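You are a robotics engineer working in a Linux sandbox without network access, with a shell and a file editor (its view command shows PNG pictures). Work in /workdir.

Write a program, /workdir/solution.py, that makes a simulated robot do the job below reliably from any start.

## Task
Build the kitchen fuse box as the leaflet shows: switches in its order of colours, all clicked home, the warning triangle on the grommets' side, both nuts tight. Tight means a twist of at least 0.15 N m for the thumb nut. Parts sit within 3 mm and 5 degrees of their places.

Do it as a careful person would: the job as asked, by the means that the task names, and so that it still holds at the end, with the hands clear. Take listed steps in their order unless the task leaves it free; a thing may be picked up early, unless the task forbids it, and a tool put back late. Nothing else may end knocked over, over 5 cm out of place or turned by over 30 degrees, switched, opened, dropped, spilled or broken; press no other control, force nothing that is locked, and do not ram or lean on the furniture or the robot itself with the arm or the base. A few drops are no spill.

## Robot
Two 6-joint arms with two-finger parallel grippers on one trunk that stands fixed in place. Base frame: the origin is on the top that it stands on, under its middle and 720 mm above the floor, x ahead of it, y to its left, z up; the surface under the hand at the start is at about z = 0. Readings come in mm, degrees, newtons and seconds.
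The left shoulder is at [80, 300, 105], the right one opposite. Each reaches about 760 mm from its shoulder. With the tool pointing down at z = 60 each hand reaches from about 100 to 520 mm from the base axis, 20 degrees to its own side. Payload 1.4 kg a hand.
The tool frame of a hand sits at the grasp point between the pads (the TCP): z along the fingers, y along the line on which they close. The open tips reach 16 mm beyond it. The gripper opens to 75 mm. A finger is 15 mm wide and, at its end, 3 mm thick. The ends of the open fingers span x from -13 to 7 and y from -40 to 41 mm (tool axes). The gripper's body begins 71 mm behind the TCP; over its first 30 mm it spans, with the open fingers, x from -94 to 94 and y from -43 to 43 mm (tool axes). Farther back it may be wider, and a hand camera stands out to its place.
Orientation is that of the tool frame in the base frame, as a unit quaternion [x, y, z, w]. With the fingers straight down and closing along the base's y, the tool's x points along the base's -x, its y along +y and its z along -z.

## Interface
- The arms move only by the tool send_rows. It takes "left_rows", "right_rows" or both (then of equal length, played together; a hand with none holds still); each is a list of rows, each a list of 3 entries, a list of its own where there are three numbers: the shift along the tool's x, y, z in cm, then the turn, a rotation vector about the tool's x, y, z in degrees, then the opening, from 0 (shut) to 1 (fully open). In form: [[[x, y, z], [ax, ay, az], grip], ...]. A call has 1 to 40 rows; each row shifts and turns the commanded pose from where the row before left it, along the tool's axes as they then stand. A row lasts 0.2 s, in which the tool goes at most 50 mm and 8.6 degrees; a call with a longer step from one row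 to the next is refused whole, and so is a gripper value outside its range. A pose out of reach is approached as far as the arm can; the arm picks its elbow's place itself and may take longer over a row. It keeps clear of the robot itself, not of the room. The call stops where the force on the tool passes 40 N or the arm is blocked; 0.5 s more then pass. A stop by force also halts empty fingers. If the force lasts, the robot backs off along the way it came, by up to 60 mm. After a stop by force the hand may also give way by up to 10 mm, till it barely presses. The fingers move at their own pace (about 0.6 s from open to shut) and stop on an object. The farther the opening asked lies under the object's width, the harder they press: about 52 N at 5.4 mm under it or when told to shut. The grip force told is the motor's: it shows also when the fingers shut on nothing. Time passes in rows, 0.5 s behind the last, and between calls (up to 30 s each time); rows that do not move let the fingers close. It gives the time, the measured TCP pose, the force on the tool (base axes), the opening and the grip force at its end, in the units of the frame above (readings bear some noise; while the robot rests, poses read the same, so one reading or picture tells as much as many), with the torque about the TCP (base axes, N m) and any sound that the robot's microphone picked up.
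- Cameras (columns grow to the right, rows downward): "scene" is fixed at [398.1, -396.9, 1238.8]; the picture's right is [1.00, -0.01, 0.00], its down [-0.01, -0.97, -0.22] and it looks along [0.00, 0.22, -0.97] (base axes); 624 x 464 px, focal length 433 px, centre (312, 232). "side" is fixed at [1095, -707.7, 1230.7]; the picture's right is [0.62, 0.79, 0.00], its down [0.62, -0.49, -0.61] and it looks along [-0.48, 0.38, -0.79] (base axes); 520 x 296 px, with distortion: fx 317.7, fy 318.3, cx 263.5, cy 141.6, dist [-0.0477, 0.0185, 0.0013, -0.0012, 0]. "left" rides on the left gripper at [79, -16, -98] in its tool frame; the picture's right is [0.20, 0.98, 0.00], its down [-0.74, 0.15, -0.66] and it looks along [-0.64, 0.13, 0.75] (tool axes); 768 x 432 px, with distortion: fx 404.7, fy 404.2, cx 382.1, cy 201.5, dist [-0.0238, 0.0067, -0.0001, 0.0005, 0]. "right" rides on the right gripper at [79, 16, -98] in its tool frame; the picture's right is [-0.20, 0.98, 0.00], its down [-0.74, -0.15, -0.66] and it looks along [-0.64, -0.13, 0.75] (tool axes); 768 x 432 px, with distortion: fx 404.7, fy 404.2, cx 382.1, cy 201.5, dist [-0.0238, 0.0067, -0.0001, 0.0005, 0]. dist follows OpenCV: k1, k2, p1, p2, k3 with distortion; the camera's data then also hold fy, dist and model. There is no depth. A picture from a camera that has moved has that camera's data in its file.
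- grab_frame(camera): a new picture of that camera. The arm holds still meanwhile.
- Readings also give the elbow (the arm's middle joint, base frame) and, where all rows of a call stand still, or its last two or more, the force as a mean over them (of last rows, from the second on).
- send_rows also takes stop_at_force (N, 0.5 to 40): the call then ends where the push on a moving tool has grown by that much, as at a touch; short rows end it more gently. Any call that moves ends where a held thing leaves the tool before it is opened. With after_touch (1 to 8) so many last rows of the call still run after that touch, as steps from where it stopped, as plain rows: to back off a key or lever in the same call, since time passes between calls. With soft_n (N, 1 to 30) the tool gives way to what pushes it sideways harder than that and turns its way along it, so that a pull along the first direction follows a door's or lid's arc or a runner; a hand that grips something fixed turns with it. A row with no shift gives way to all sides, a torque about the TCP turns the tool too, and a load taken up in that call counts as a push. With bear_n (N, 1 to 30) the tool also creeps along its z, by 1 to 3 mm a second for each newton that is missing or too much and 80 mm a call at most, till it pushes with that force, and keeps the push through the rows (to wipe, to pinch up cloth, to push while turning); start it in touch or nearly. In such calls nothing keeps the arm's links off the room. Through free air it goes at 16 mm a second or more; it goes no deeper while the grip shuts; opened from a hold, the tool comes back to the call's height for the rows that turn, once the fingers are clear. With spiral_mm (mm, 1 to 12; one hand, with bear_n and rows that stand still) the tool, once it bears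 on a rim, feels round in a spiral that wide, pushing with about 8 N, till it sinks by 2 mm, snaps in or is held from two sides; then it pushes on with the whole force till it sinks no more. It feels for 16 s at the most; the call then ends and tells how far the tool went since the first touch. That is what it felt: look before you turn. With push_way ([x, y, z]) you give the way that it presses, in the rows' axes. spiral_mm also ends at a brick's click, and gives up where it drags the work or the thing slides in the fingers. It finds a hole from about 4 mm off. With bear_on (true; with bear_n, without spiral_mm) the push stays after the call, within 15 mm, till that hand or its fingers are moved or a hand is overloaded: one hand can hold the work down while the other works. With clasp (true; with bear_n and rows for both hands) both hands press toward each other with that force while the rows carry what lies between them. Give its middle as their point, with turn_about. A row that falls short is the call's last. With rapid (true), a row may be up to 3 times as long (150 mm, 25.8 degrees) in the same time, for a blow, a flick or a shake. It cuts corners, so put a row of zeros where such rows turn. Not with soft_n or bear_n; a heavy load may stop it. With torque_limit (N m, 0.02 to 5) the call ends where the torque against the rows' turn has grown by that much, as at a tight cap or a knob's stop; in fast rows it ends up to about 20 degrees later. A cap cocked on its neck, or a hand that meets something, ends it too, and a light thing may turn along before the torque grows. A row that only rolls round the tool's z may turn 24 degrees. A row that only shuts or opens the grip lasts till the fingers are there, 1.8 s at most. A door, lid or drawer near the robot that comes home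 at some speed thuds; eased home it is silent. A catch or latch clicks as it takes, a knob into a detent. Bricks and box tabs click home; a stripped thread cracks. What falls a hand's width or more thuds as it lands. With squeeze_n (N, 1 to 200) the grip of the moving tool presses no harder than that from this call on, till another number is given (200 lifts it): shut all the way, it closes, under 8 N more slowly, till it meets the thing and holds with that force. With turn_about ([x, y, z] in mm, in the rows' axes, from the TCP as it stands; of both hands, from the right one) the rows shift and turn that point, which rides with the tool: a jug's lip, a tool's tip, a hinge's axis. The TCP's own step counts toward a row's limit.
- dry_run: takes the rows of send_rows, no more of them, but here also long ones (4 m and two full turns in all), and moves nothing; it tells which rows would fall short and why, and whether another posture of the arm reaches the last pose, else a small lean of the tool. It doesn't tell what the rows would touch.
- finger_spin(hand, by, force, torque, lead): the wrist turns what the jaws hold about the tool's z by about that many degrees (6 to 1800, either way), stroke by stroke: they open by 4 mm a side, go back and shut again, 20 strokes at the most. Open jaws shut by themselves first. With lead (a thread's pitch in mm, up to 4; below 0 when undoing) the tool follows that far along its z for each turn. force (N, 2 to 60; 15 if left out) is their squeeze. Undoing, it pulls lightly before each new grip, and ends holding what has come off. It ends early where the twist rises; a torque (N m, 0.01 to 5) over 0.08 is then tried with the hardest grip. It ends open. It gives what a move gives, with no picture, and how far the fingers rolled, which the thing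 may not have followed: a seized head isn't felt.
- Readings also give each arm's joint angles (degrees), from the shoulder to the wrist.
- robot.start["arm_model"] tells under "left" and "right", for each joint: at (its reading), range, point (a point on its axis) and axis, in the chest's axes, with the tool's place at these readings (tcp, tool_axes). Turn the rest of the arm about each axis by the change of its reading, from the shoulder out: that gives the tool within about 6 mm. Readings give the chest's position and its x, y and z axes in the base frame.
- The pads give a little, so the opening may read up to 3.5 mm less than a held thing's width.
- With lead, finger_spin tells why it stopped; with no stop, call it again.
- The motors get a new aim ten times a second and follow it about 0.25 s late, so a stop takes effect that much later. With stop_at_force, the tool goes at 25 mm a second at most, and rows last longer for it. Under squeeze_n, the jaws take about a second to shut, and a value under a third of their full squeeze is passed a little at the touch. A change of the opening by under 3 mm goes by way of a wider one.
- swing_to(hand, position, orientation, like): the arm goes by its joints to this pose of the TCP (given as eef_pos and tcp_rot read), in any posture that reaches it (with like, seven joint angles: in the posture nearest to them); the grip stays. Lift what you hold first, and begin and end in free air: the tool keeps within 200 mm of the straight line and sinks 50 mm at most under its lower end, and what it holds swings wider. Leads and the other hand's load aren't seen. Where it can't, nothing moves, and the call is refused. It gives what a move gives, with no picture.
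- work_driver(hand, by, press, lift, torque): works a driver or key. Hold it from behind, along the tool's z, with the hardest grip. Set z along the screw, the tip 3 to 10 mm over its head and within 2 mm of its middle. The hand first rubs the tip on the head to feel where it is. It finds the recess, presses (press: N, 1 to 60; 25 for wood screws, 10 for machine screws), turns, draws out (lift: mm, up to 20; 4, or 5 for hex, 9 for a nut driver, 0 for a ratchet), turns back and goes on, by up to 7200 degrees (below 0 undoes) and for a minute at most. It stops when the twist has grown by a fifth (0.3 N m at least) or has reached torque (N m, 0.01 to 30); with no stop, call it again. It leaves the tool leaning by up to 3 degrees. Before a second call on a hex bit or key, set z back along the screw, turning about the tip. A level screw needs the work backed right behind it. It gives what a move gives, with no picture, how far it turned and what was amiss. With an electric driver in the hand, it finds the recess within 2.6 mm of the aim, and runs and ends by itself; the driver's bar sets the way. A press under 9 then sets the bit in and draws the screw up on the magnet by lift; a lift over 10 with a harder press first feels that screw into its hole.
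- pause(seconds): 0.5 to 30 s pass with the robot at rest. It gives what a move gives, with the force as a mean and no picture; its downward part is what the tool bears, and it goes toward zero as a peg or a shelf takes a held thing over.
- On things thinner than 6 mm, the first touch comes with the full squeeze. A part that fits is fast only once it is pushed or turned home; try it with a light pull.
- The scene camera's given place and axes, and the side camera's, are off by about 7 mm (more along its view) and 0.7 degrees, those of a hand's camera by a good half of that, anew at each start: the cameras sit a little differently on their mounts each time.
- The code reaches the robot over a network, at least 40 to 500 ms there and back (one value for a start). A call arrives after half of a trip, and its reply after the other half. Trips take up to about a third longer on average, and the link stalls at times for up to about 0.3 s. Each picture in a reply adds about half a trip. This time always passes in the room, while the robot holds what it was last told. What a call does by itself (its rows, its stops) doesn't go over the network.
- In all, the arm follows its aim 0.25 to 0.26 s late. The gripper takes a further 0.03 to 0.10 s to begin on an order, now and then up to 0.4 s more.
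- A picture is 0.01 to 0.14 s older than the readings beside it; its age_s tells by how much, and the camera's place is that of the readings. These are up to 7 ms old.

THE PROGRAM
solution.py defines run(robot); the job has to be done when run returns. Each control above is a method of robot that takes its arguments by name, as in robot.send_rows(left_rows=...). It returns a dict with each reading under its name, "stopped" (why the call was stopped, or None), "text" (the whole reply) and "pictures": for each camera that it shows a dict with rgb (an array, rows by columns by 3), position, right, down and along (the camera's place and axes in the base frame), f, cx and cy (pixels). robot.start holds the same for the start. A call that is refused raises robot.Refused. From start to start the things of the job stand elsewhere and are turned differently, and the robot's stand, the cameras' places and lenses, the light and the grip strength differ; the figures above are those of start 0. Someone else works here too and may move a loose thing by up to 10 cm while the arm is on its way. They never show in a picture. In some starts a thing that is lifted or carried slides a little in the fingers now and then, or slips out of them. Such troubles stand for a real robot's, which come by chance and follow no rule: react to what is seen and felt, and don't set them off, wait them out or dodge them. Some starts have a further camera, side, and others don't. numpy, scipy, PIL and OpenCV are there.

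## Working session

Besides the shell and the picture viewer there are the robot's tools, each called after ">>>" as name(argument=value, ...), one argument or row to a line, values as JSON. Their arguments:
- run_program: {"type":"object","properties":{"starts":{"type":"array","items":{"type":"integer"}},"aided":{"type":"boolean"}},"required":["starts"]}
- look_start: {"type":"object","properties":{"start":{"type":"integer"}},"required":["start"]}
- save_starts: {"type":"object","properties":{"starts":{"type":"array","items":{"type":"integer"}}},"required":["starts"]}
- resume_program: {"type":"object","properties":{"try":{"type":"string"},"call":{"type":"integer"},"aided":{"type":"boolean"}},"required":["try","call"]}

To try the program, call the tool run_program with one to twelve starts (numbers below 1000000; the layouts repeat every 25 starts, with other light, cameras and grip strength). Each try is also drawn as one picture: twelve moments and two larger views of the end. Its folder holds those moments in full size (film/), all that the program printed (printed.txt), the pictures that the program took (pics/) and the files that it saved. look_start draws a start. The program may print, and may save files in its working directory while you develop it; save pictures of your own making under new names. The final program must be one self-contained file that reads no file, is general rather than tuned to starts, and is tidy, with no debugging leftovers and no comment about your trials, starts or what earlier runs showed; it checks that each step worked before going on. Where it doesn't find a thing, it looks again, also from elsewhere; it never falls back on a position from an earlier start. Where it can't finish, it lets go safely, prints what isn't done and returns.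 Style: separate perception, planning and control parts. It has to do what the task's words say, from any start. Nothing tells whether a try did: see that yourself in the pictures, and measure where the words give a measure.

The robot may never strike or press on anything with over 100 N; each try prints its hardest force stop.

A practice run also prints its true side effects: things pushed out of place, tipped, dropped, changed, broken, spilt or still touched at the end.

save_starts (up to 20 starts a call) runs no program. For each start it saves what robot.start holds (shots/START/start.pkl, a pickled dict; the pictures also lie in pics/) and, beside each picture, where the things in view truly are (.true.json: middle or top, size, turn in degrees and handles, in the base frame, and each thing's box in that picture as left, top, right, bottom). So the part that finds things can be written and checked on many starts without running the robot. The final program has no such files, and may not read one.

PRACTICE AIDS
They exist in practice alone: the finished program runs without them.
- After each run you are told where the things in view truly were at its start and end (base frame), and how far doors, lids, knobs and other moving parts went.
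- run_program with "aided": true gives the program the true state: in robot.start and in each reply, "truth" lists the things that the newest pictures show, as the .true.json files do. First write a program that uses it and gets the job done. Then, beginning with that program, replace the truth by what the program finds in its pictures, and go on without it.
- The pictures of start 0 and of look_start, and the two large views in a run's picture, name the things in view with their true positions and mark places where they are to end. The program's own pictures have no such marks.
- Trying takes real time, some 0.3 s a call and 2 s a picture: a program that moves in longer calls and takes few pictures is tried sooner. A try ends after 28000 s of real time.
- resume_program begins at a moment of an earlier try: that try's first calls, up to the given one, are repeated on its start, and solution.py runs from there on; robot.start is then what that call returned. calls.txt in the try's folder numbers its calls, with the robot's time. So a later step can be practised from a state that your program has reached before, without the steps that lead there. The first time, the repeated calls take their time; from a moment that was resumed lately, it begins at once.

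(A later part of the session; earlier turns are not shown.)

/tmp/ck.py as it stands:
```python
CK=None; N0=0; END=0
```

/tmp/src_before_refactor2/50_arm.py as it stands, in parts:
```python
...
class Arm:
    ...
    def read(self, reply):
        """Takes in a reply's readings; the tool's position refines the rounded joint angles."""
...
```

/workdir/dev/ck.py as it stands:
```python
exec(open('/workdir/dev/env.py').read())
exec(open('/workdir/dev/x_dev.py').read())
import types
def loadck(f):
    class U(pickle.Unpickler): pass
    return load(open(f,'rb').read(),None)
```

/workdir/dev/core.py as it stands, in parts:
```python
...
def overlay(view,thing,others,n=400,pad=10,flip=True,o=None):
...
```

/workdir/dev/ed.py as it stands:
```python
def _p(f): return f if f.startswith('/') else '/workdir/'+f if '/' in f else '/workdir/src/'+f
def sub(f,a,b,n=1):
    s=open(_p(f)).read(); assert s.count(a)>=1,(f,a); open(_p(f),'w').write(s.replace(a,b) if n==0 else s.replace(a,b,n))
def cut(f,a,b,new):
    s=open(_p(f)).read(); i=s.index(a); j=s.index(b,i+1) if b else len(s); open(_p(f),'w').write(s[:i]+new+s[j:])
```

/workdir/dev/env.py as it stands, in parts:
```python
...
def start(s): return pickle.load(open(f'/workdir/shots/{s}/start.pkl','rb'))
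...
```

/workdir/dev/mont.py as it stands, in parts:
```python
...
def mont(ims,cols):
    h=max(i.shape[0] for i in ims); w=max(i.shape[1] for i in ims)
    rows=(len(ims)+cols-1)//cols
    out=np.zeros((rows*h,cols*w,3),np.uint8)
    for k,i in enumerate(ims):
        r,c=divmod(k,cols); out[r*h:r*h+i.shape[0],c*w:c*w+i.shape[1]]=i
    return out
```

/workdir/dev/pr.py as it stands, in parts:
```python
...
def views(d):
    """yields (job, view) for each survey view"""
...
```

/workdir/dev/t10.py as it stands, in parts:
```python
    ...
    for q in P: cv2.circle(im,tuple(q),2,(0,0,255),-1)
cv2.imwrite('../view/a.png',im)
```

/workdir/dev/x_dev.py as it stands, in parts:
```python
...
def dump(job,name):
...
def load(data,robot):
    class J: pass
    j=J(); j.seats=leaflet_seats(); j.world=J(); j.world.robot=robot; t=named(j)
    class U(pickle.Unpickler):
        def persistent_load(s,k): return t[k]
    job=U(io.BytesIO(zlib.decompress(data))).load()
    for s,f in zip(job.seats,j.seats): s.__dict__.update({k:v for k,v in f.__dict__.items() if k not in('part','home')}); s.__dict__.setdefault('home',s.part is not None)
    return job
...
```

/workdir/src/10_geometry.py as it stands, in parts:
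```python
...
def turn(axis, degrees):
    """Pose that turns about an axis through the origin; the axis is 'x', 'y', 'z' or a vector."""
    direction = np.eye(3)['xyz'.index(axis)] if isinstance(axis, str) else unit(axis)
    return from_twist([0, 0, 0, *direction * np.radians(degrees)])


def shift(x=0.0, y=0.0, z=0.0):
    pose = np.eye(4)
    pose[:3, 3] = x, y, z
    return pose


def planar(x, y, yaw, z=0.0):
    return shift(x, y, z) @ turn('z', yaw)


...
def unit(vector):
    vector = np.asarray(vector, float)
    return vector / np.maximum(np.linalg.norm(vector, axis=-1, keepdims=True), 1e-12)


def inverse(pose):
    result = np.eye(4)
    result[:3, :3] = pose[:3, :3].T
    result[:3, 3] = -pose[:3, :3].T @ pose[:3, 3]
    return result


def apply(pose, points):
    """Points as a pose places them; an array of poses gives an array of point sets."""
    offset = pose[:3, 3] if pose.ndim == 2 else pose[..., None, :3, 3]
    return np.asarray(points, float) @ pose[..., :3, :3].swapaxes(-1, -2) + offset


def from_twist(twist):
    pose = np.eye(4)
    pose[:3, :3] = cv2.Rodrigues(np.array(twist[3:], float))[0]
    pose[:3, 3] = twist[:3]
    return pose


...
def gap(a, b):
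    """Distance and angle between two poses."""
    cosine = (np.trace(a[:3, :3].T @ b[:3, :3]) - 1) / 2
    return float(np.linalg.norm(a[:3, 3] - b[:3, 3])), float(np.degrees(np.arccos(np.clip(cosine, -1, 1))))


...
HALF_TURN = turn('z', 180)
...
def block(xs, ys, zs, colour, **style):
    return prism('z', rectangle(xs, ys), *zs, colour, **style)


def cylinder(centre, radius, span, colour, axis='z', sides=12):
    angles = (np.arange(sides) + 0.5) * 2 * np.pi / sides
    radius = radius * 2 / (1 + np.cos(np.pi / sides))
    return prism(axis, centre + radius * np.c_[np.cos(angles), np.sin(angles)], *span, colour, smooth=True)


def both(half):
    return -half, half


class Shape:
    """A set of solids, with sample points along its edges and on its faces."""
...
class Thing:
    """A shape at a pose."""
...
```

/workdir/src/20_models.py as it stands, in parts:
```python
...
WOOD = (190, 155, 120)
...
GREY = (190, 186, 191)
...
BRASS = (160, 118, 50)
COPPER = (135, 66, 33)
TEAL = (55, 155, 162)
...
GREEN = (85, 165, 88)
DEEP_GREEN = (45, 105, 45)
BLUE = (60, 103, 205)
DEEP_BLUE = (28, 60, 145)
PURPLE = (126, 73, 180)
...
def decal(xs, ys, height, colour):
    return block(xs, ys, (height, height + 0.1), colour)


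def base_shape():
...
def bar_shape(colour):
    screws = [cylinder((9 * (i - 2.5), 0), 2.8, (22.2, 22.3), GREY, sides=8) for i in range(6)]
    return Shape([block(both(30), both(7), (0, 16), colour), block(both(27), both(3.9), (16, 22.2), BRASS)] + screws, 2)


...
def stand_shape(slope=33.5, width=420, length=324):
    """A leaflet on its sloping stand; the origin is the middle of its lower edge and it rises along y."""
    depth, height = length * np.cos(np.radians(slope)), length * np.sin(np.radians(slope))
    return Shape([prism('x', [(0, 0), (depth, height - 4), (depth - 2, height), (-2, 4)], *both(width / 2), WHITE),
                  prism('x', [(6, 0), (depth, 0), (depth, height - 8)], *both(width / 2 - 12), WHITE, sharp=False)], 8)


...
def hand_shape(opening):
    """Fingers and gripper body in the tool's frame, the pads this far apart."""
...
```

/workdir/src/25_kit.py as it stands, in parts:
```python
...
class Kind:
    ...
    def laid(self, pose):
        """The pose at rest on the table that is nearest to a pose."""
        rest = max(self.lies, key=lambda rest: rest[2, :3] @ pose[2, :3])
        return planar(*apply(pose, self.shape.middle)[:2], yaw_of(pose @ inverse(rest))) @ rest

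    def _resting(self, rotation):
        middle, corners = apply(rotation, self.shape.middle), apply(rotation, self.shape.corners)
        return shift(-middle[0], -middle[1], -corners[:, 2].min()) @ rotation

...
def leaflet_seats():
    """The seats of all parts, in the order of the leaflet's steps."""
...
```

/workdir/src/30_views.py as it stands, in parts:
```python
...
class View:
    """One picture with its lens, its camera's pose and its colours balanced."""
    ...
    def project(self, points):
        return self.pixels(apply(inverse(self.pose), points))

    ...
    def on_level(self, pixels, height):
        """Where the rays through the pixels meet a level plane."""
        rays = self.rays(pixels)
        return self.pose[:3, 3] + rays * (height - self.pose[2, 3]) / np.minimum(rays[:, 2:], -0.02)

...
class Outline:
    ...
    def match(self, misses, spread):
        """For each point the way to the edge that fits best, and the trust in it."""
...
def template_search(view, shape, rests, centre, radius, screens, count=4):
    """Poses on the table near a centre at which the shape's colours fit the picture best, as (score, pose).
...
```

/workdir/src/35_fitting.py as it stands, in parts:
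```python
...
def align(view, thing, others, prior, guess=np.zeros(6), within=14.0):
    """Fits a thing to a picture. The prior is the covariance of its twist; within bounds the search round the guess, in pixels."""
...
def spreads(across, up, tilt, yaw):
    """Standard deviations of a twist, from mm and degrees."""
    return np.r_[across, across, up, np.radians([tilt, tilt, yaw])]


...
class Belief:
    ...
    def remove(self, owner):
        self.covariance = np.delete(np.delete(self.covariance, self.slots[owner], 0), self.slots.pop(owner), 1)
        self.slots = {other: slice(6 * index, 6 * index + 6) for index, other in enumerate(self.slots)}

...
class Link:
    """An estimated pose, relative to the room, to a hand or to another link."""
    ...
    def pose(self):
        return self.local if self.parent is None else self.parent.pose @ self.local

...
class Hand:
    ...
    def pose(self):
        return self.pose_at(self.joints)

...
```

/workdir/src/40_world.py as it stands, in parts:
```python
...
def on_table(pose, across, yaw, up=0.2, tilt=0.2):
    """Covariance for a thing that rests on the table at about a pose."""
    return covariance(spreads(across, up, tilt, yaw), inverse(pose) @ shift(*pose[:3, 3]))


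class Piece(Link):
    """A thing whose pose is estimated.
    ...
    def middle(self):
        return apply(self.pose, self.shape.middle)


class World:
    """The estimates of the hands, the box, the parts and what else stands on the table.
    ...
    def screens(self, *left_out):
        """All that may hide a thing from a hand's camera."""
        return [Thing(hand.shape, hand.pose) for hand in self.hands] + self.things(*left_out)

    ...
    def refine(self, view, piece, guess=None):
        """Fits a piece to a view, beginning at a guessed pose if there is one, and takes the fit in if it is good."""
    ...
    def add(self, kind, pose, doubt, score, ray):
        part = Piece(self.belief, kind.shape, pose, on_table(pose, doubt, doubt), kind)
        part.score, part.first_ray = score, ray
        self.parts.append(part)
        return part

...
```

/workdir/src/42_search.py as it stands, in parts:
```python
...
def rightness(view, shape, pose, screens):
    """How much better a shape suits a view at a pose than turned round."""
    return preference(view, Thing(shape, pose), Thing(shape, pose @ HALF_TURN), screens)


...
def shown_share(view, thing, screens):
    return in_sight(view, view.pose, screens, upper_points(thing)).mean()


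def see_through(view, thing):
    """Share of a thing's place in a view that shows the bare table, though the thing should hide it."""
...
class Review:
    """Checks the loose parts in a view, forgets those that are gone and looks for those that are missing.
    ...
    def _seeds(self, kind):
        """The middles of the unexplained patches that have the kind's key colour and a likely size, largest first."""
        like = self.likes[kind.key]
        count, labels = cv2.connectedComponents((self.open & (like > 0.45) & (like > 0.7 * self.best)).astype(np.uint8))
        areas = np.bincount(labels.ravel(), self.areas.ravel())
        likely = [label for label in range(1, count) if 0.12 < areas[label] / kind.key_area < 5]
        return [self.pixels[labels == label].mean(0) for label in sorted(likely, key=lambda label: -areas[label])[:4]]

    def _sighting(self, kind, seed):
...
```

```bash
cd /workdir; cat > dev/ds.py <<'E'
"""ds.py RUN.. : dataset of survey views with truth-initialised part poses -> /tmp/ds/RUN.pkl"""
import sys; ARGS=sys.argv[1:]; sys.argv=sys.argv[:1]; _n=__name__; __name__='x'
exec(open('/workdir/dev/pr.py').read()); __name__=_n
def true_poses(kind,t):
    if t['tilt']<20: rests=[shift(z=t['foot_top_z'][0])@kind._resting(np.eye(4))]; yaws=[0,180] if len(kind.twins)==1 else [0]
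    else: rests=kind.rests[1:]; yaws=[0,180,90,270]
    return [planar(*t['centre'][:2],t['yaw']+y)@r for r in rests for y in yaws]
def build(d):
    out=[]; first=True; pend=None
    for job,v in views(d):
        w=job.world
        if pend is None:
            pend=[(k,t) for t in D['r'].seen for k in job.kinds if match(k,t['name'])]; off=np.zeros(3)
        if not hasattr(v,'file'): continue
        for k,t in list(pend):
            c=[shift(*off)@p for p in true_poses(k,t)]
            if np.linalg.norm(c[0][:3,3]-v.pose[:3,3])>480 or shown_share(v,Thing(k.shape,c[0]),w.screens())<0.7: continue
            fs=[(align(v,Thing(k.shape,p),w.screens(),on_table(p,6,2,2,1)),p) for p in c]; f,p=max(fs,key=lambda r:r[0].score)
            if f.good:
                p=p@from_twist(f.twist)
                if len(k.twins)==1 and rightness(v,k.shape,p,w.screens())<0: p=p@HALF_TURN
                part=w.add(k,k.laid(p),8,f.score,np.zeros(3)); part.t=t; w.refine(v,part,p); pend.remove((k,t))
                off=np.mean([q.middle-q.t['centre'] for q in w.parts],0)*[1,1,0]
        for p in w.parts:
            if np.linalg.norm(p.middle-v.pose[:3,3])<520 and shown_share(v,p,w.screens(p))>0.3: w.refine(v,p)
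        out.append(dict(file=v.file,pose=v.pose,gains=v.gains,lens={a:b for a,b in D['r'].start['pictures'][v.file.split('_')[-1][:-4]].items() if a!='rgb'},hands=[(h.opening,h.pose) for h in w.hands],box=w.box.pose,scenery=[t.pose for t in w.scenery]))
    rel=[(p.kind.name,inverse(w.box.pose)@p.pose) for p in w.parts]+[(k.name,inverse(w.box.pose)@shift(*off)@true_poses(k,t)[0]) for k,t in pend]
    print(d,'unfitted',[k.name for k,t in pend])
    os.makedirs('/tmp/ds',exist_ok=True); pickle.dump((out,rel),open('/tmp/ds/'+d.split('/')[-1]+'.pkl','wb'))
KINDS={k.name:k for k in dict.fromkeys(s.kind for s in leaflet_seats())}
BASE=base_shape()
def data(name):
    """yields (view, screens, [(kind, thing)])"""
    out,rel=pickle.load(open(f'/tmp/ds/{name}.pkl','rb'))
    for o in out:
        v=View(dict(o['lens'],rgb=cv2.imread(o['file'])[:,:,::-1]),o['gains']); v.pose=o['pose']; v.file=o['file']
        parts=[(KINDS[n],Thing(KINDS[n].shape,o['box']@p)) for n,p in rel]
        yield v,[Thing(hand_shape(round(a,1)),p) for a,p in o['hands']]+[Thing(BASE,o['box'])],parts
if __name__=='__main__':
    for d in ARGS: build(d)
E
export OMP_NUM_THREADS=1 OPENBLAS_NUM_THREADS=1; time (python3 dev/ds.py runs/027_start0 runs/027_start1 & python3 dev/ds.py runs/027_start2 runs/027_start3; wait)
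```

```text
runs/027_start2 unfitted []
runs/027_start3 unfitted []
runs/027_start0 unfitted []
runs/027_start1 unfitted []
real	0m55.686s
user	1m42.874s
sys	0m1.516s
```

```bash
cd /workdir; cat > dev/d1.py <<'E'
import sys; NAME=sys.argv[1]; _n=__name__; __name__='x'; exec(open('/workdir/dev/ds.py').read())
ims=[]
for r in sorted(glob.glob('/tmp/ds/*.pkl')):
    n=0
    for v,scr,parts in data(os.path.basename(r)[:-4]):
        for k,t in parts:
            if NAME not in k.name: continue
            oth=scr+[u for _,u in parts if u is not t]; dist=np.linalg.norm(t.middle-v.pose[:3,3])
            if dist>520 or shown_share(v,t,oth)<0.6: continue
            f=align(v,t,oth,on_table(t.pose,3,2,2,1)); t2=Thing(t.shape,t.pose@from_twist(f.twist))
            im=overlay(v,t2,oth,250); cv2.putText(im,f'{r[-5]} {dist:.0f} e{f.support:.2f} c{f.cover:.2f}',(3,14),0,0.5,(0,255,255),1); ims.append(im)
print(len(ims)); ims=ims[::max(1,len(ims)//24)][:24]
cv2.imwrite('view/a.png',mont(ims,6))
E
export OMP_NUM_THREADS=1 OPENBLAS_NUM_THREADS=1; python3 dev/d1.py ' bar'
```

```text
49
```

View /workdir/view/a.png

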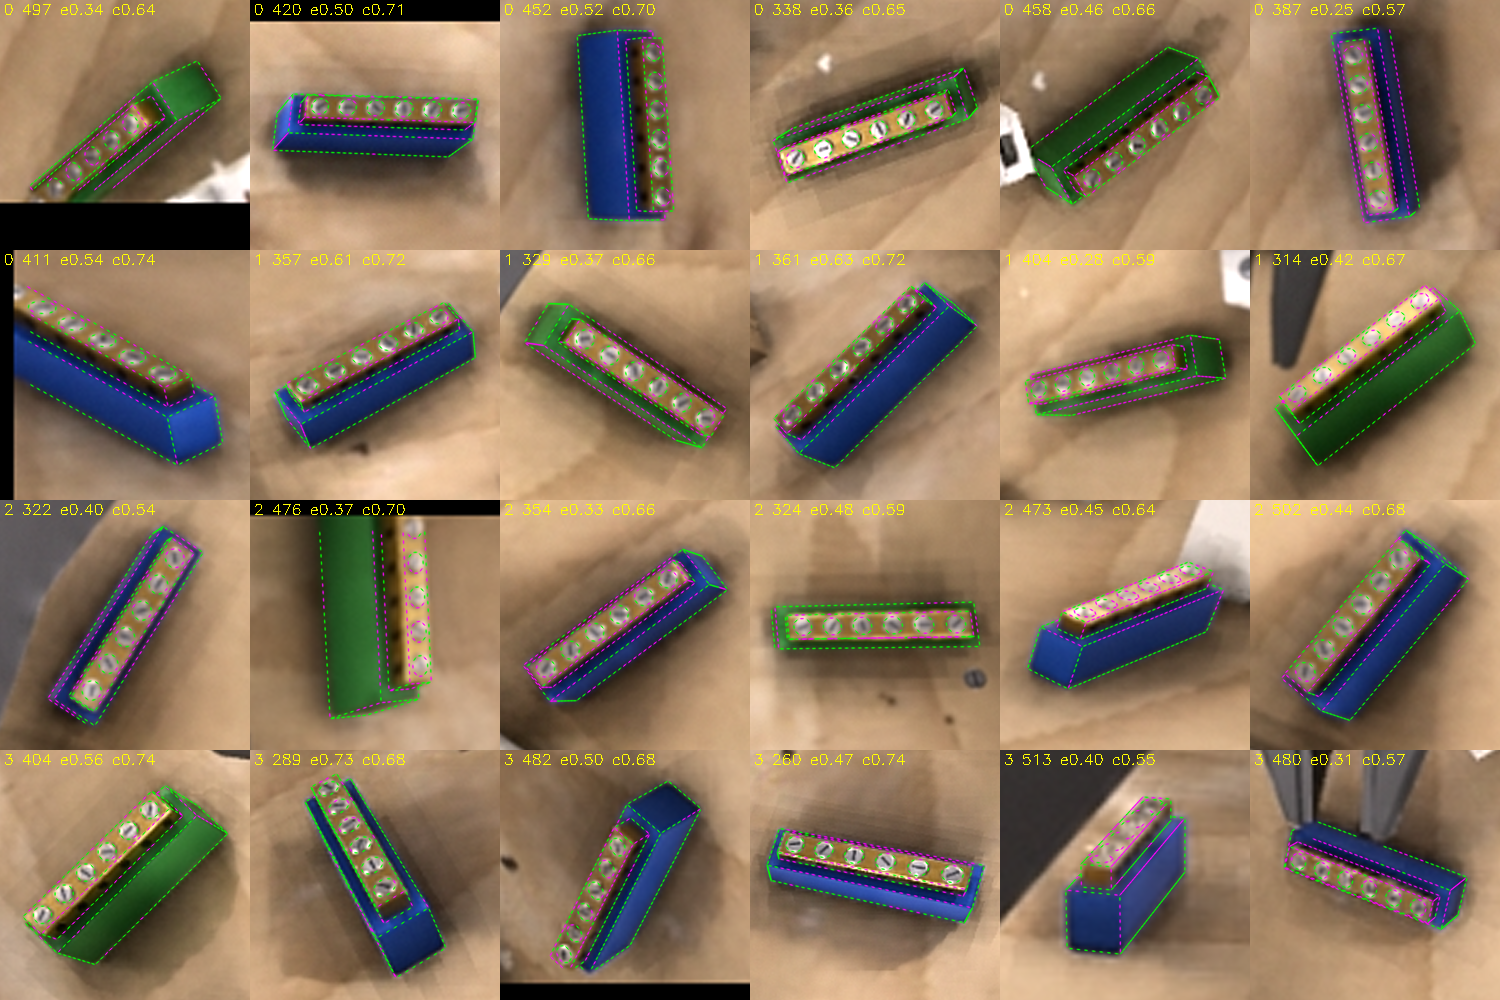

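```bash
cd /workdir; cat > dev/d2.py <<'E'
import sys; __name__='x'; exec(open('/workdir/dev/ds.py').read())
def cases(NAME,far=520,share=0.6):
    C=[]
    for r in sorted(glob.glob('/tmp/ds/*.pkl')):
        for v,scr,parts in data(os.path.basename(r)[:-4]):
            for k,t in parts:
                if NAME not in k.name: continue
                oth=scr+[u for _,u in parts if u is not t]; dist=np.linalg.norm(t.middle-v.pose[:3,3])
                if dist<far and shown_share(v,t,oth)>share: C.append((v,k,t,oth,dist))
    return C
def ev(name,C,mk):
    R=[]
    for v,k,t,oth,dist in C:
        f=align(v,Thing(mk(k),t.pose),oth,on_table(t.pose,3,2,2,1)); R.append((f.support,f.cover,f.score))
    R=np.array(R); print(name,len(R),'edges',np.percentile(R[:,0],[0,10,50]),'cover',np.percentile(R[:,1],[0,10,50]),'score',np.percentile(R[:,2],[0,10,50]))
E
cat > /tmp/a.py <<'E'
exec(open('/workdir/dev/d2.py').read())
C=cases(' bar')
def mk(top,side,screws,col=None):
    @functools.lru_cache
    def f(k):
        sc=[cylinder((9*(i-2.5),0),2.8,(22.2,22.3),screws,sides=8) for i in range(6)] if screws else []
        return Shape([block(both(30),both(7),(0,16),k.key if col is None else col[k.key]),block(both(27),both(3.9),(16,22.1),side),decal(both(27),both(3.9),22.1,top)]+sc,2)
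    return f
ev('old',C,lambda k:k.shape)
ev('dark side',C,mk(BRASS,(75,52,25),GREY))
ev('dark side, no screws',C,mk((180,145,95),(75,52,25),None))
ev('wood',C,mk(WOOD,(75,52,25),None))
ev('wood2',C,mk(WOOD,(95,70,35),None))
ev('wood3',C,mk(WOOD,(60,48,28),None))
ev('wood4',C,mk(WOOD,(75,52,25),None,{DEEP_BLUE:(28,55,125),DEEP_GREEN:(45,90,38)}))
for name in ('comb','grommet','surge prot','cartridge','leak','yellow','cover','window'): ev(name,cases(name),lambda k:k.shape)
E
export OMP_NUM_THREADS=1 OPENBLAS_NUM_THREADS=1; python3 /tmp/a.py & python3 dev/d1.py comb; wait
```

```text
15
old 49 edges [0.25 0.31 0.42] cover [0.42 0.54 0.66] score [0.7  0.86 1.09]
dark side 49 edges [0.19 0.28 0.37] cover [0.4  0.5  0.62] score [0.69 0.78 1.01]
dark side, no screws 49 edges [0.16 0.32 0.46] cover [0.44 0.57 0.69] score [0.75 0.96 1.12]
wood 49 edges [0.17 0.34 0.48] cover [0.65 0.71 0.78] score [0.93 1.06 1.24]
wood2 49 edges [0.17 0.34 0.48] cover [0.65 0.73 0.8 ] score [0.96 1.1  1.26]
wood3 49 edges [0.17 0.31 0.46] cover [0.64 0.71 0.77] score [0.94 1.05 1.22]
wood4 49 edges [0.18 0.34 0.51] cover [0.67 0.73 0.78] score [0.96 1.06 1.29]
comb 15 edges [0.22 0.39 0.46] cover [0.7  0.75 0.86] score [0.97 1.24 1.36]
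grommet 40 edges [0.04 0.55 0.71] cover [0.68 0.76 0.84] score [0.98 1.29 1.55]
surge prot 23 edges [0.57 0.6  0.68] cover [0.87 0.88 0.9 ] score [1.46 1.49 1.57]
cartridge 19 edges [0.42 0.59 0.76] cover [0.89 0.91 0.95] score [1.38 1.48 1.68]
leak 22 edges [0.65 0.69 0.73] cover [0.9  0.9  0.93] score [1.57 1.61 1.65]
yellow 23 edges [0.5  0.53 0.66] cover [0.82 0.83 0.88] score [1.34 1.37 1.53]
cover 14 edges [0.45 0.55 0.63] cover [0.92 0.94 0.95] score [1.4  1.49 1.6 ]
window 29 edges [0.78 0.8  0.9 ] cover [0.94 0.98 0.99] score [1.73 1.79 1.89]
```

View /workdir/view/a.png

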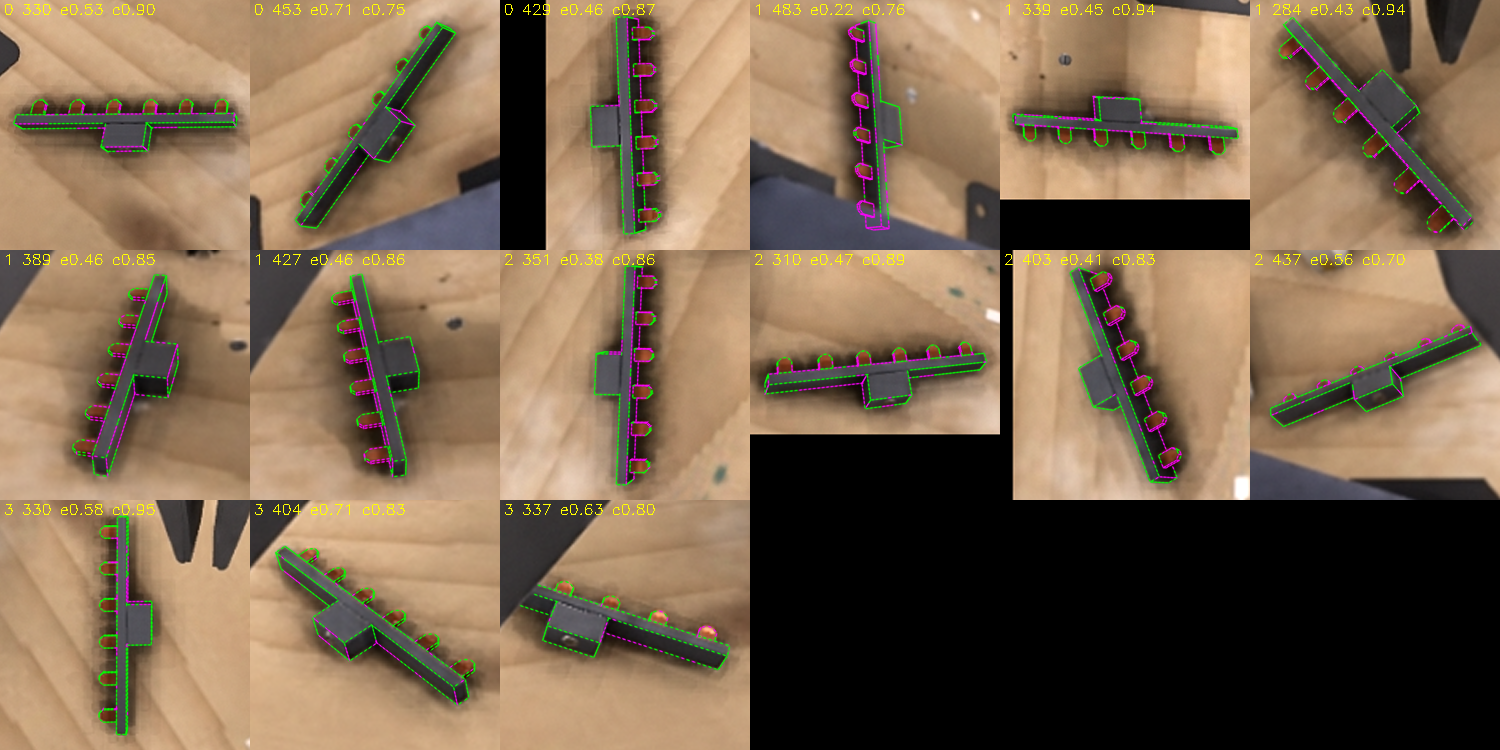

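```bash
cd /workdir; python3 - <<'E'
exec(open('/workdir/dev/ed.py').read())
sub('src/20_models.py','''    screws = [cylinder((9 * (i - 2.5), 0), 2.8, (22.2, 22.3), GREY, sides=8) for i in range(6)]
    return Shape([block(both(30), both(7), (0, 16), colour), block(both(27), both(3.9), (16, 22.2), BRASS)] + screws, 2)''',
'''    """The shiny top of its brass strip has about the colour of the table."""
    strip = both(27), both(3.9)
    return Shape([block(both(30), both(7), (0, 16), colour), block(*strip, (16, 22.1), DARK_BRASS), decal(*strip, 22.1, WOOD)], 2)''')
sub('src/20_models.py','COPPER = (135','DARK_BRASS = (95, 70, 35)\nCOPPER = (135')
sub('src/20_models.py','DEEP_GREEN = (45, 105, 45)','DEEP_GREEN = (45, 96, 40)')
sub('src/20_models.py','DEEP_BLUE = (28, 60, 145)','DEEP_BLUE = (28, 57, 133)')
sub('dev/ds.py',"hands=[(h.opening,h.pose) for h in w.hands],","hands=[(h.opening,h.pose) for h in w.hands],hs=[(h.joints,h.offset.value.copy(),h.sag.value.copy(),h.play.value.copy(),h.slack.value.copy(),h.base.local,h.camera.local,h.opening) for h in w.hands],")
sub('dev/ds.py',"if __name__=='__main__':",'''def worlds(name,which=None):
    """yields (index, empty world, view, truth parts)"""
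    out,rel=pickle.load(open(f'/tmp/ds/{name}.pkl','rb')); r=Log('runs/'+name); kinds=list(KINDS.values()); kinds+=[k.holder for k in kinds if k.holder]
    for i,o in enumerate(out):
        if which is not None and i not in which: continue
        w=World(r,kinds); w.box=Piece(w.belief,BASE,o['box'],spreads(.3,.3,.1,.1)); w.scenery=[Thing(STAND,p) for p in o['scenery']]
        for h,s in zip(w.hands,o['hs']): h.joints,h.offset.value,h.sag.value,h.play.value,h.slack.value,h.base.local,h.camera.local,h.opening=s
        w.belief.covariance*=1e-3
        v=View(dict(o['lens'],rgb=cv2.imread(o['file'])[:,:,::-1]),o['gains']); v.file=o['file']; v.pose=o['pose']
        v.camera=Link(w.belief,o['pose'],spreads(1,1,.2,.2)); v.arms=[p for h in w.hands for p in h.body]
        yield i,w,v,[(KINDS[n],Thing(KINDS[n].shape,o['box']@p)) for n,p in rel]
STAND=stand_shape()
if __name__=='__main__':''')
E
cat > dev/d3.py <<'E'
import sys; RUNS=sys.argv[1:]; sys.argv=sys.argv[:1]; __name__='x'; exec(open('/workdir/dev/ds.py').read())
for name in RUNS:
    T=0; n=0; hit=0
    for i,w,v,parts in worlds(name):
        t0=time.time(); Review(w,v); T+=time.time()-t0; out=[]
        for k,t in parts:
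            d=np.linalg.norm(t.middle-v.pose[:3,3]); sh=shown_share(v,t,w.screens(*w.parts)+[u for _,u in parts if u is not t]) if d<520 else 0
            got=[p for p in w.parts if p.kind is k and np.linalg.norm(p.middle-t.middle)<12 and p.pose[2,2]*t.pose[2,2]+p.pose[2,1]*t.pose[2,1]>.7 or p.kind is k and k.holder and np.linalg.norm(p.middle-t.middle)<12]
            for p in got[:1]: p.ok=1
            if sh>0.7:
                n+=1; hit+=bool(got)
                if not got: out.append(f'MISS {k.name} d{d:.0f} s{sh:.1f}')
        out+=[f'{"nut" if p.kind.name=="thumb nut" else "FALSE "+p.kind.name} {p.middle.round().astype(int)} {p.score:.2f}' for p in w.parts if not hasattr(p,'ok')]
        if out: print(name[-2:],i,'; '.join(out))
    print(name,'recall',hit,n,f'time {T:.0f}')
E
export OMP_NUM_THREADS=1 OPENBLAS_NUM_THREADS=1; time ( (python3 dev/ds.py runs/027_start0 runs/027_start1; python3 dev/d3.py 027_start0 027_start1 > /tmp/o1) & (python3 dev/ds.py runs/027_start2 runs/027_start3;  python3 dev/d3.py 027_start2 027_start3 > /tmp/o2); wait); cat /tmp/o1 /tmp/o2
```

```text
runs/027_start2 unfitted []
runs/027_start3 unfitted []
runs/027_start0 unfitted []
runs/027_start1 unfitted []
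t0 5 nut [ 174 -442    9] 1.60; nut [ 185 -525    9] 1.54
t0 6 nut [ 182 -527    9] 1.53; nut [ 173 -444    9] 1.51
t0 7 MISS blue neutral bar d311 s1.0
t0 8 MISS cable grommet d397 s1.0
t0 9 FALSE busbar comb [171 409  16] 1.19; FALSE comb holder [171 409   6] 1.19; FALSE surge protector base [357 213  28] 1.40
t0 10 FALSE busbar comb [203 409  16] 1.21; FALSE comb holder [203 409   6] 1.21
t0 11 FALSE busbar comb [290 450  16] 1.25; FALSE comb holder [290 450   6] 1.25; FALSE surge protector base [149 333   9] 1.23
t0 12 MISS surge protector base d355 s1.0; FALSE cable grommet [279 410  16] 1.41
t0 13 MISS purple breaker d416 s1.0; MISS blue breaker d408 s1.0; MISS orange breaker d424 s1.0; MISS surge cartridge d333 s1.0; FALSE surge cartridge [232 178  12] 1.74; FALSE surge protector base [346  46  29] 1.43; FALSE clear window [400  36   7] 1.30
t0 15 nut [ 187 -527    9] 1.36; nut [ 179 -443    9] 1.32
t0 17 nut [ 176 -532    9] 1.25
t0 18 FALSE cable grommet [413  55  10] 1.33; nut [410  51   9] 1.20; FALSE clear window [395  99   6] 1.12
t0 20 MISS green earth bar d485 s1.0
t0 22 MISS red main switch d429 s0.9; MISS purple breaker d452 s0.7; MISS surge protector base d338 s1.0; MISS yellow breaker d351 s1.0; FALSE surge protector base [584 153   9] 1.22
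t0 23 FALSE busbar comb [284 465  16] 1.50; FALSE comb holder [284 465   6] 1.50; FALSE surge protector base [353  61   9] 1.38
t0 24 FALSE cable grommet [ 36 493  16] 1.70; FALSE cable grommet [ 86 471  16] 1.27
t0 25 nut [ 28 492   9] 1.26
t0 26 MISS blue neutral bar d386 s1.0; nut [ 180 -440    9] 1.43; FALSE busbar comb [ 638 -447   16] 1.18; FALSE comb holder [ 638 -449    6] 1.18
t0 27 MISS blue neutral bar d417 s1.0; nut [ 177 -441    9] 1.65; nut [ 187 -525    9] 1.57
t0 30 nut [ 189 -525    9] 1.51; FALSE cable grommet [ 371 -453   16] 1.34
t0 31 FALSE surge protector base [ 534 -528    9] 1.19
t0 33 nut [ 358 -438    9] 1.37
027_start0 recall 61 75 time 214
t1 0 MISS red main switch d438 s1.0; MISS surge protector base d430 s0.9; MISS yellow breaker d369 s1.0; FALSE yellow breaker [407 255   9] 1.21
t1 1 MISS surge protector base d383 s1.0; MISS blue neutral bar d309 s1.0; MISS green earth bar d329 s1.0; FALSE surge cartridge [193 232  19] 1.25; FALSE surge protector base [405 316   9] 1.17
t1 2 nut [ 200 -128    9] 1.28
t1 3 MISS fuse box cover d343 s0.9
t1 4 MISS clear window d334 s1.0; nut [ 304 -581    9] 1.28; FALSE clear window [ 311 -474    6] 1.35; FALSE surge protector base [ 554 -426    9] 1.21
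t1 5 nut [ 122 -449    9] 1.69; nut [ 303 -584    9] 1.51
t1 8 nut [ 307 -589    9] 1.69; nut [ 127 -454    9] 1.54
t1 9 nut [ 120 -454    9] 1.67
t1 11 MISS blue breaker d451 s1.0; FALSE surge protector base [368  -4  29] 1.36
t1 12 FALSE busbar comb [243 408  16] 1.42; FALSE comb holder [243 408   6] 1.42
t1 13 MISS green earth bar d405 s1.0
t1 14 MISS surge protector base d344 s1.0; FALSE surge protector base [437 133   9] 1.37; FALSE clear window [483 109   6] 1.15
t1 15 FALSE busbar comb [286 464  16] 1.24; FALSE comb holder [286 464   6] 1.24
t1 16 FALSE cable grommet [ 26 498  16] 1.46
t1 17 FALSE cable grommet [ 64 152   6] 1.42
t1 20 nut [ 305 -583    9] 1.66
t1 21 nut [ 120 -451    9] 1.65; nut [ 302 -585    9] 1.50
t1 22 nut [ 120 -449    9] 1.51
t1 23 MISS clear window d415 s0.9; FALSE yellow breaker [ 490 -505    9] 1.19; FALSE clear window [ 289 -414    7] 1.60
t1 27 FALSE cable grommet [ 31 499   6] 1.20
t1 29 FALSE surge protector base [612 433   9] 1.18
t1 33 nut [ 117 -450    9] 1.49; nut [ 297 -584    9] 1.19
t1 34 MISS clear window d500 s1.0; nut [ 308 -585    9] 1.65; FALSE clear window [ 477 -455    6] 1.28
t1 35 FALSE surge protector base [ 484 -403    9] 1.16
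027_start1 recall 53 66 time 176
t2 0 MISS green earth bar d347 s1.0; FALSE green breaker [405 159   9] 1.20
t2 1 MISS blue neutral bar d322 s1.0
t2 2 MISS blue breaker d431 s1.0; FALSE surge protector base [298 -37  29] 1.39
t2 4 nut [ 300 -338    9] 1.57; nut [ 405 -313    9] 1.53
t2 5 nut [ 297 -340    9] 1.68; nut [ 402 -315    9] 1.45
t2 6 nut [ 298 -337    9] 1.56
t2 7 FALSE surge protector base [ 546 -524    9] 1.15
t2 10 MISS blue neutral bar d354 s1.0
t2 12 MISS red main switch d513 s1.0; FALSE clear window [ 463 -461    6] 1.32
t2 14 FALSE cable grommet [103 415  10] 1.25; FALSE busbar comb [132 414  16] 1.17; FALSE comb holder [131 413   6] 1.17; FALSE cable grommet [ 37 491  10] 1.14
t2 15 nut [62 41  9] 1.25
t2 16 MISS fuse box cover d387 s0.7; nut [ 300 -337    9] 1.52; nut [ 406 -313    9] 1.33
t2 17 MISS cable grommet d412 s1.0; FALSE cable grommet [ 202 -476   16] 1.36; FALSE surge protector base [ 309 -471   29] 1.30
t2 20 MISS green earth bar d324 s1.0; nut [ 406 -312    9] 1.32
t2 21 FALSE surge protector base [270 167   9] 1.37
t2 22 MISS red main switch d499 s1.0; FALSE surge protector base [495 229   9] 1.29
t2 23 FALSE surge protector base [450 296   9] 1.42
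t2 24 FALSE cable grommet [ 36 496   6] 1.25; nut [ 34 489   9] 1.18
t2 25 MISS orange breaker d377 s0.7; MISS surge protector base d325 s1.0; MISS green breaker d273 s0.8; FALSE green breaker [424  38   9] 1.35; FALSE surge protector base [386 112   9] 1.22
t2 27 FALSE surge protector base [ 662 -559    9] 1.28
t2 29 nut [ 305 -335    9] 1.42; FALSE clear window [ 331 -388    6] 1.20
t2 31 FALSE cable grommet [212 304  10] 1.25; FALSE cable grommet [ 102 -152    6] 1.17
t2 32 FALSE cable grommet [ 69 -58  10] 1.56; FALSE busbar comb [ 64 -44  16] 1.40; FALSE comb holder [ 64 -43   6] 1.40
t2 33 FALSE cable grommet [277 422   6] 1.20
t2 34 FALSE busbar comb [250 408  16] 1.38; FALSE comb holder [250 408   6] 1.38
027_start2 recall 64 76 time 197
t3 2 nut [297  -8   9] 1.62; nut [  77 -103    9] 1.43
t3 4 MISS blue neutral bar d440 s0.8; FALSE surge protector base [482 671   9] 1.18
t3 6 FALSE surge protector base [341 596  29] 1.52
t3 7 nut [105 272   9] 1.42
t3 8 FALSE cable grommet [ 40 890   6] 1.29; FALSE clear window [266 370   6] 1.16
t3 10 MISS purple breaker d507 s1.0; MISS blue breaker d453 s0.9; MISS surge protector base d341 s0.8; nut [300   0   9] 1.36; FALSE surge protector base [ 512 -126    9] 1.15
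t3 11 MISS blue breaker d388 s1.0; MISS black leakage switch d444 s0.8; FALSE surge protector base [344 594  29] 1.42; FALSE clear window [667 676   6] 1.23
t3 12 MISS orange breaker d431 s0.8; FALSE orange breaker [442 405   9] 1.24; FALSE busbar comb [244 800  16] 1.37; FALSE comb holder [244 800   6] 1.37; FALSE clear window [373 375   7] 1.14
t3 13 FALSE cable grommet [ 40 892  10] 1.66; FALSE surge protector base [197 357   9] 1.20
t3 14 FALSE surge protector base [361 479   9] 1.14
t3 15 MISS green breaker d285 s0.9; FALSE surge protector base [549 804   9] 1.15
t3 16 FALSE cable grommet [293 809  16] 1.17; FALSE busbar comb [295 847  16] 1.14; FALSE comb holder [295 847   6] 1.14
t3 18 nut [299   1   9] 1.64
t3 19 nut [ 74 -94   9] 1.74; nut [297   1   9] 1.67; FALSE surge protector base [ 530 -129    9] 1.16
t3 21 FALSE cable grommet [345  46  10] 1.69; nut [292 -10   9] 1.40
t3 22 MISS clear window d432 s0.7
t3 23 nut [305  -7   9] 1.54
t3 24 FALSE busbar comb [297 827  16] 1.16; FALSE comb holder [297 827   6] 1.16; FALSE surge protector base [477 806   9] 1.16
t3 25 FALSE black leakage switch [701 826  18] 1.26
t3 26 FALSE cable grommet [ 41 887   6] 1.19; FALSE surge protector base [207 366   9] 1.19
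t3 27 MISS purple breaker d463 s1.0; MISS yellow breaker d455 s1.0; MISS orange breaker d511 s1.0; FALSE cable grommet [ 41 885   6] 1.32; FALSE surge protector base [366 497  28] 1.39
t3 28 FALSE cable grommet [ 44 889  10] 1.52; FALSE busbar comb [242 799  16] 1.42; FALSE comb holder [242 799   6] 1.42; FALSE surge protector base [364 495  28] 1.37; FALSE clear window [434 805   6] 1.17
t3 32 FALSE surge protector base [374 403  29] 1.32
t3 33 MISS cable grommet d291 s1.0; FALSE cable grommet [106  40  16] 1.43; FALSE surge protector base [ 494 -124    9] 1.22
t3 34 MISS surge protector base d420 s1.0; MISS cable grommet d268 s1.0; nut [300   1   9] 1.51; FALSE cable grommet [149 167  16] 1.48; FALSE surge protector base [189 437   9] 1.41
t3 35 nut [299   0   9] 1.51
027_start3 recall 64 79 time 234
real	8m1.211s
user	15m1.084s
sys	0m3.873s
```

```bash
cd /workdir; cat > /tmp/a.py <<'E'
import sys; sys.argv=sys.argv[:1]; __name__='x'; exec(open('/workdir/dev/ds.py').read())
def crop(v,p,r=60,n=240,txt=''):
    c=v.project(np.array(p,float)); s=-n/(2*r*v.focal[0]/np.linalg.norm(p-v.pose[:3,3]))
    M=np.array([[s,0,n/2-s*c[0]],[0,s,n/2-s*c[1]]]); im=np.clip(cv2.warpAffine(v.rgb,M,(n,n),flags=cv2.INTER_CUBIC),0,255).astype(np.uint8)[:,:,::-1].copy()
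    cv2.putText(im,txt,(3,14),0,0.5,(0,255,255),1); return im
ims=[]
for r,i,p in [(3,21,(345,46,10)),(2,32,(69,-58,10)),(2,15,(62,41,9)),(0,24,(36,493,10)),(0,24,(86,471,10)),(0,12,(279,410,10)),(0,23,(284,465,10)),(1,12,(243,408,10)),(1,17,(64,152,6)),(0,30,(371,-453,10)),(0,33,(358,-438,9)),(3,7,(105,272,9)),(2,31,(212,304,10)),(3,34,(149,170,10)),(3,33,(108,40,10)),(2,17,(202,-476,10)),(1,2,(200,-128,10)),(0,13,(232,178,12))]:
    for _,w,v,parts in worlds(f'027_start{r}',[i]): ims.append(crop(v,p,txt=f'{r} {i} {p}'))
cv2.imwrite('view/a.png',mont(ims,6))
for r,i,name in [(0,7,'blue n'),(0,13,'purple'),(0,13,'blue b'),(0,13,'surge c'),(0,12,'surge p'),(0,22,'red'),(0,22,'yellow'),(1,0,'red'),(1,0,'yellow'),(1,1,'blue n'),(1,1,'green e'),(1,1,'surge p'),(1,3,'fuse'),(1,4,'clear'),(1,11,'blue b'),(2,0,'green e'),(2,1,'blue n'),(2,2,'blue b'),(3,15,'green b'),(3,27,'yellow'),(3,34,'cable')]:
    for _,w,v,parts in worlds(f'027_start{r}',[i]):
        k,t=min([(k,t) for k,t in parts if k.name.startswith(name)],key=lambda x:np.linalg.norm(x[1].middle-v.pose[:3,3]))
        class R(Review):
            def _sightings(s,rivals):
                if k not in rivals: return []
                key=v.project(apply(t.pose,k.key_point)); seeds=s._seeds(k); d=np.linalg.norm(t.middle-s.origin)
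                seeds=[x for x in seeds if np.linalg.norm(x-key)*d/v.focal[0]<40]
                out=f'{r} {i} {name}: slope {np.degrees(np.arcsin(unit(s.origin-t.middle)[2])):.0f} seeds {[int(np.linalg.norm(v.on_level(x,apply(t.pose,k.key_point)[2])[0]-apply(t.pose,k.key_point))) for x in seeds]} see {see_through(v,t):.2f}'
                f=align(v,t,w.screens(),on_table(t.pose,4,5,2,1)); out+=f' true {f.score:.2f}'
                for x in seeds[:1]:
                    for rest in k.rests:
                        a=apply(rest,k.key_point); fo=template_search(v,k.shape,[turn('z',y)@shift(*-a[:2])@rest for y in range(0,360,12)],v.on_level(x,a[2])[0,:2],24,w.screens(),2)
                        out+=' | '+' '.join(f'{sc:.2f}({gap(p,t.pose)[0]:.0f},{min(gap(p@tw,t.pose)[1] for tw in k.twins):.0f})' for sc,p in fo)
                    g=s._sighting(k,x); out+=f' -> {g and (round(g.score,2),np.round(gap(g.pose,t.pose)))}'
                print(out); return []
        R(w,v)
E
export OMP_NUM_THREADS=1 OPENBLAS_NUM_THREADS=1; python3 /tmp/a.py
```

```text
0 7 blue n: slope 60 seeds [14] see 0.00 true 1.32 | 0.39(4,1) 0.39(4,1) | 0.39(10,90) 0.37(9,90) | 0.40(20,180) 0.40(20,180) -> None
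0 13 purple: slope 30 seeds [] see 0.00 true 1.54
0 13 blue b: slope 31 seeds [] see 0.00 true 1.60
0 13 surge c: slope 46 seeds [2] see 0.00 true 1.90 | 0.82(3,6) 0.82(3,6) | 0.83(14,90) 0.73(14,92) | 0.59(26,94) 0.58(31,98) | 0.83(26,180) 0.83(26,180) -> (1.74, array([ 26., 180.]))
0 12 surge p: slope 57 seeds [] see 0.00 true 1.46
0 22 red: slope 25 seeds [] see 0.00 true 1.32
0 22 yellow: slope 31 seeds [15] see 0.00 true 1.39 | 0.46(1,1) 0.41(8,25) | 0.51(28,93) 0.51(37,91) | 0.49(47,171) 0.49(27,164) -> None
1 0 red: slope 38 seeds [] see 0.00 true 1.59
1 0 yellow: slope 47 seeds [17, 13] see 0.01 true 1.53 | 0.51(2,5) 0.41(3,19) | 0.56(19,160) 0.55(11,174) | 0.58(10,90) 0.50(21,94) -> (1.21, array([17., 89.]))
1 1 blue n: slope 73 seeds [7] see 0.00 true 1.36 | 0.33(3,3) 0.33(3,3) | 0.40(9,89) 0.33(10,91) | 0.39(20,179) 0.39(20,179) -> None
1 1 green e: slope 64 seeds [8] see 0.00 true 1.16 | 0.50(2,3) 0.50(2,3) | 0.43(10,90) 0.41(12,91) | 0.38(22,179) 0.38(22,179) -> None
1 1 surge p: slope 47 seeds [28] see 0.01 true 1.50 | 0.53(4,4) 0.52(4,176) | 0.60(16,90) 0.56(13,91) | 0.60(16,177) 0.56(13,166) -> (1.18, array([10., 92.]))
1 3 fuse: slope 41 seeds [] see 0.01 true 1.70
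1 4 clear: slope 48 seeds [] see 0.00 true 1.81
1 11 blue b: slope 31 seeds [] see 0.01 true 1.50
2 0 green e: slope 61 seeds [5] see 0.00 true 1.07 | 0.64(2,2) 0.64(2,2) | 0.53(7,90) 0.42(11,90) | 0.47(21,180) 0.47(21,180) -> None
2 1 blue n: slope 79 seeds [7] see 0.00 true 1.29 | 0.36(7,1) 0.36(7,1) | 0.40(10,90) 0.37(14,90) | 0.38(23,180) 0.38(23,180) -> None
2 2 blue b: slope 33 seeds [] see 0.00 true 1.39
3 15 green b: slope 44 seeds [14, 16] see 0.00 true 1.68 | 0.52(2,3) 0.44(7,21) | 0.57(14,157) 0.54(11,178) | 0.57(15,90) 0.52(26,103) -> (1.13, array([11., 89.]))
3 27 yellow: slope 20 seeds [] see 0.00 true 1.53
3 34 cable: slope 75 seeds [] see 0.00 true 0.00
```

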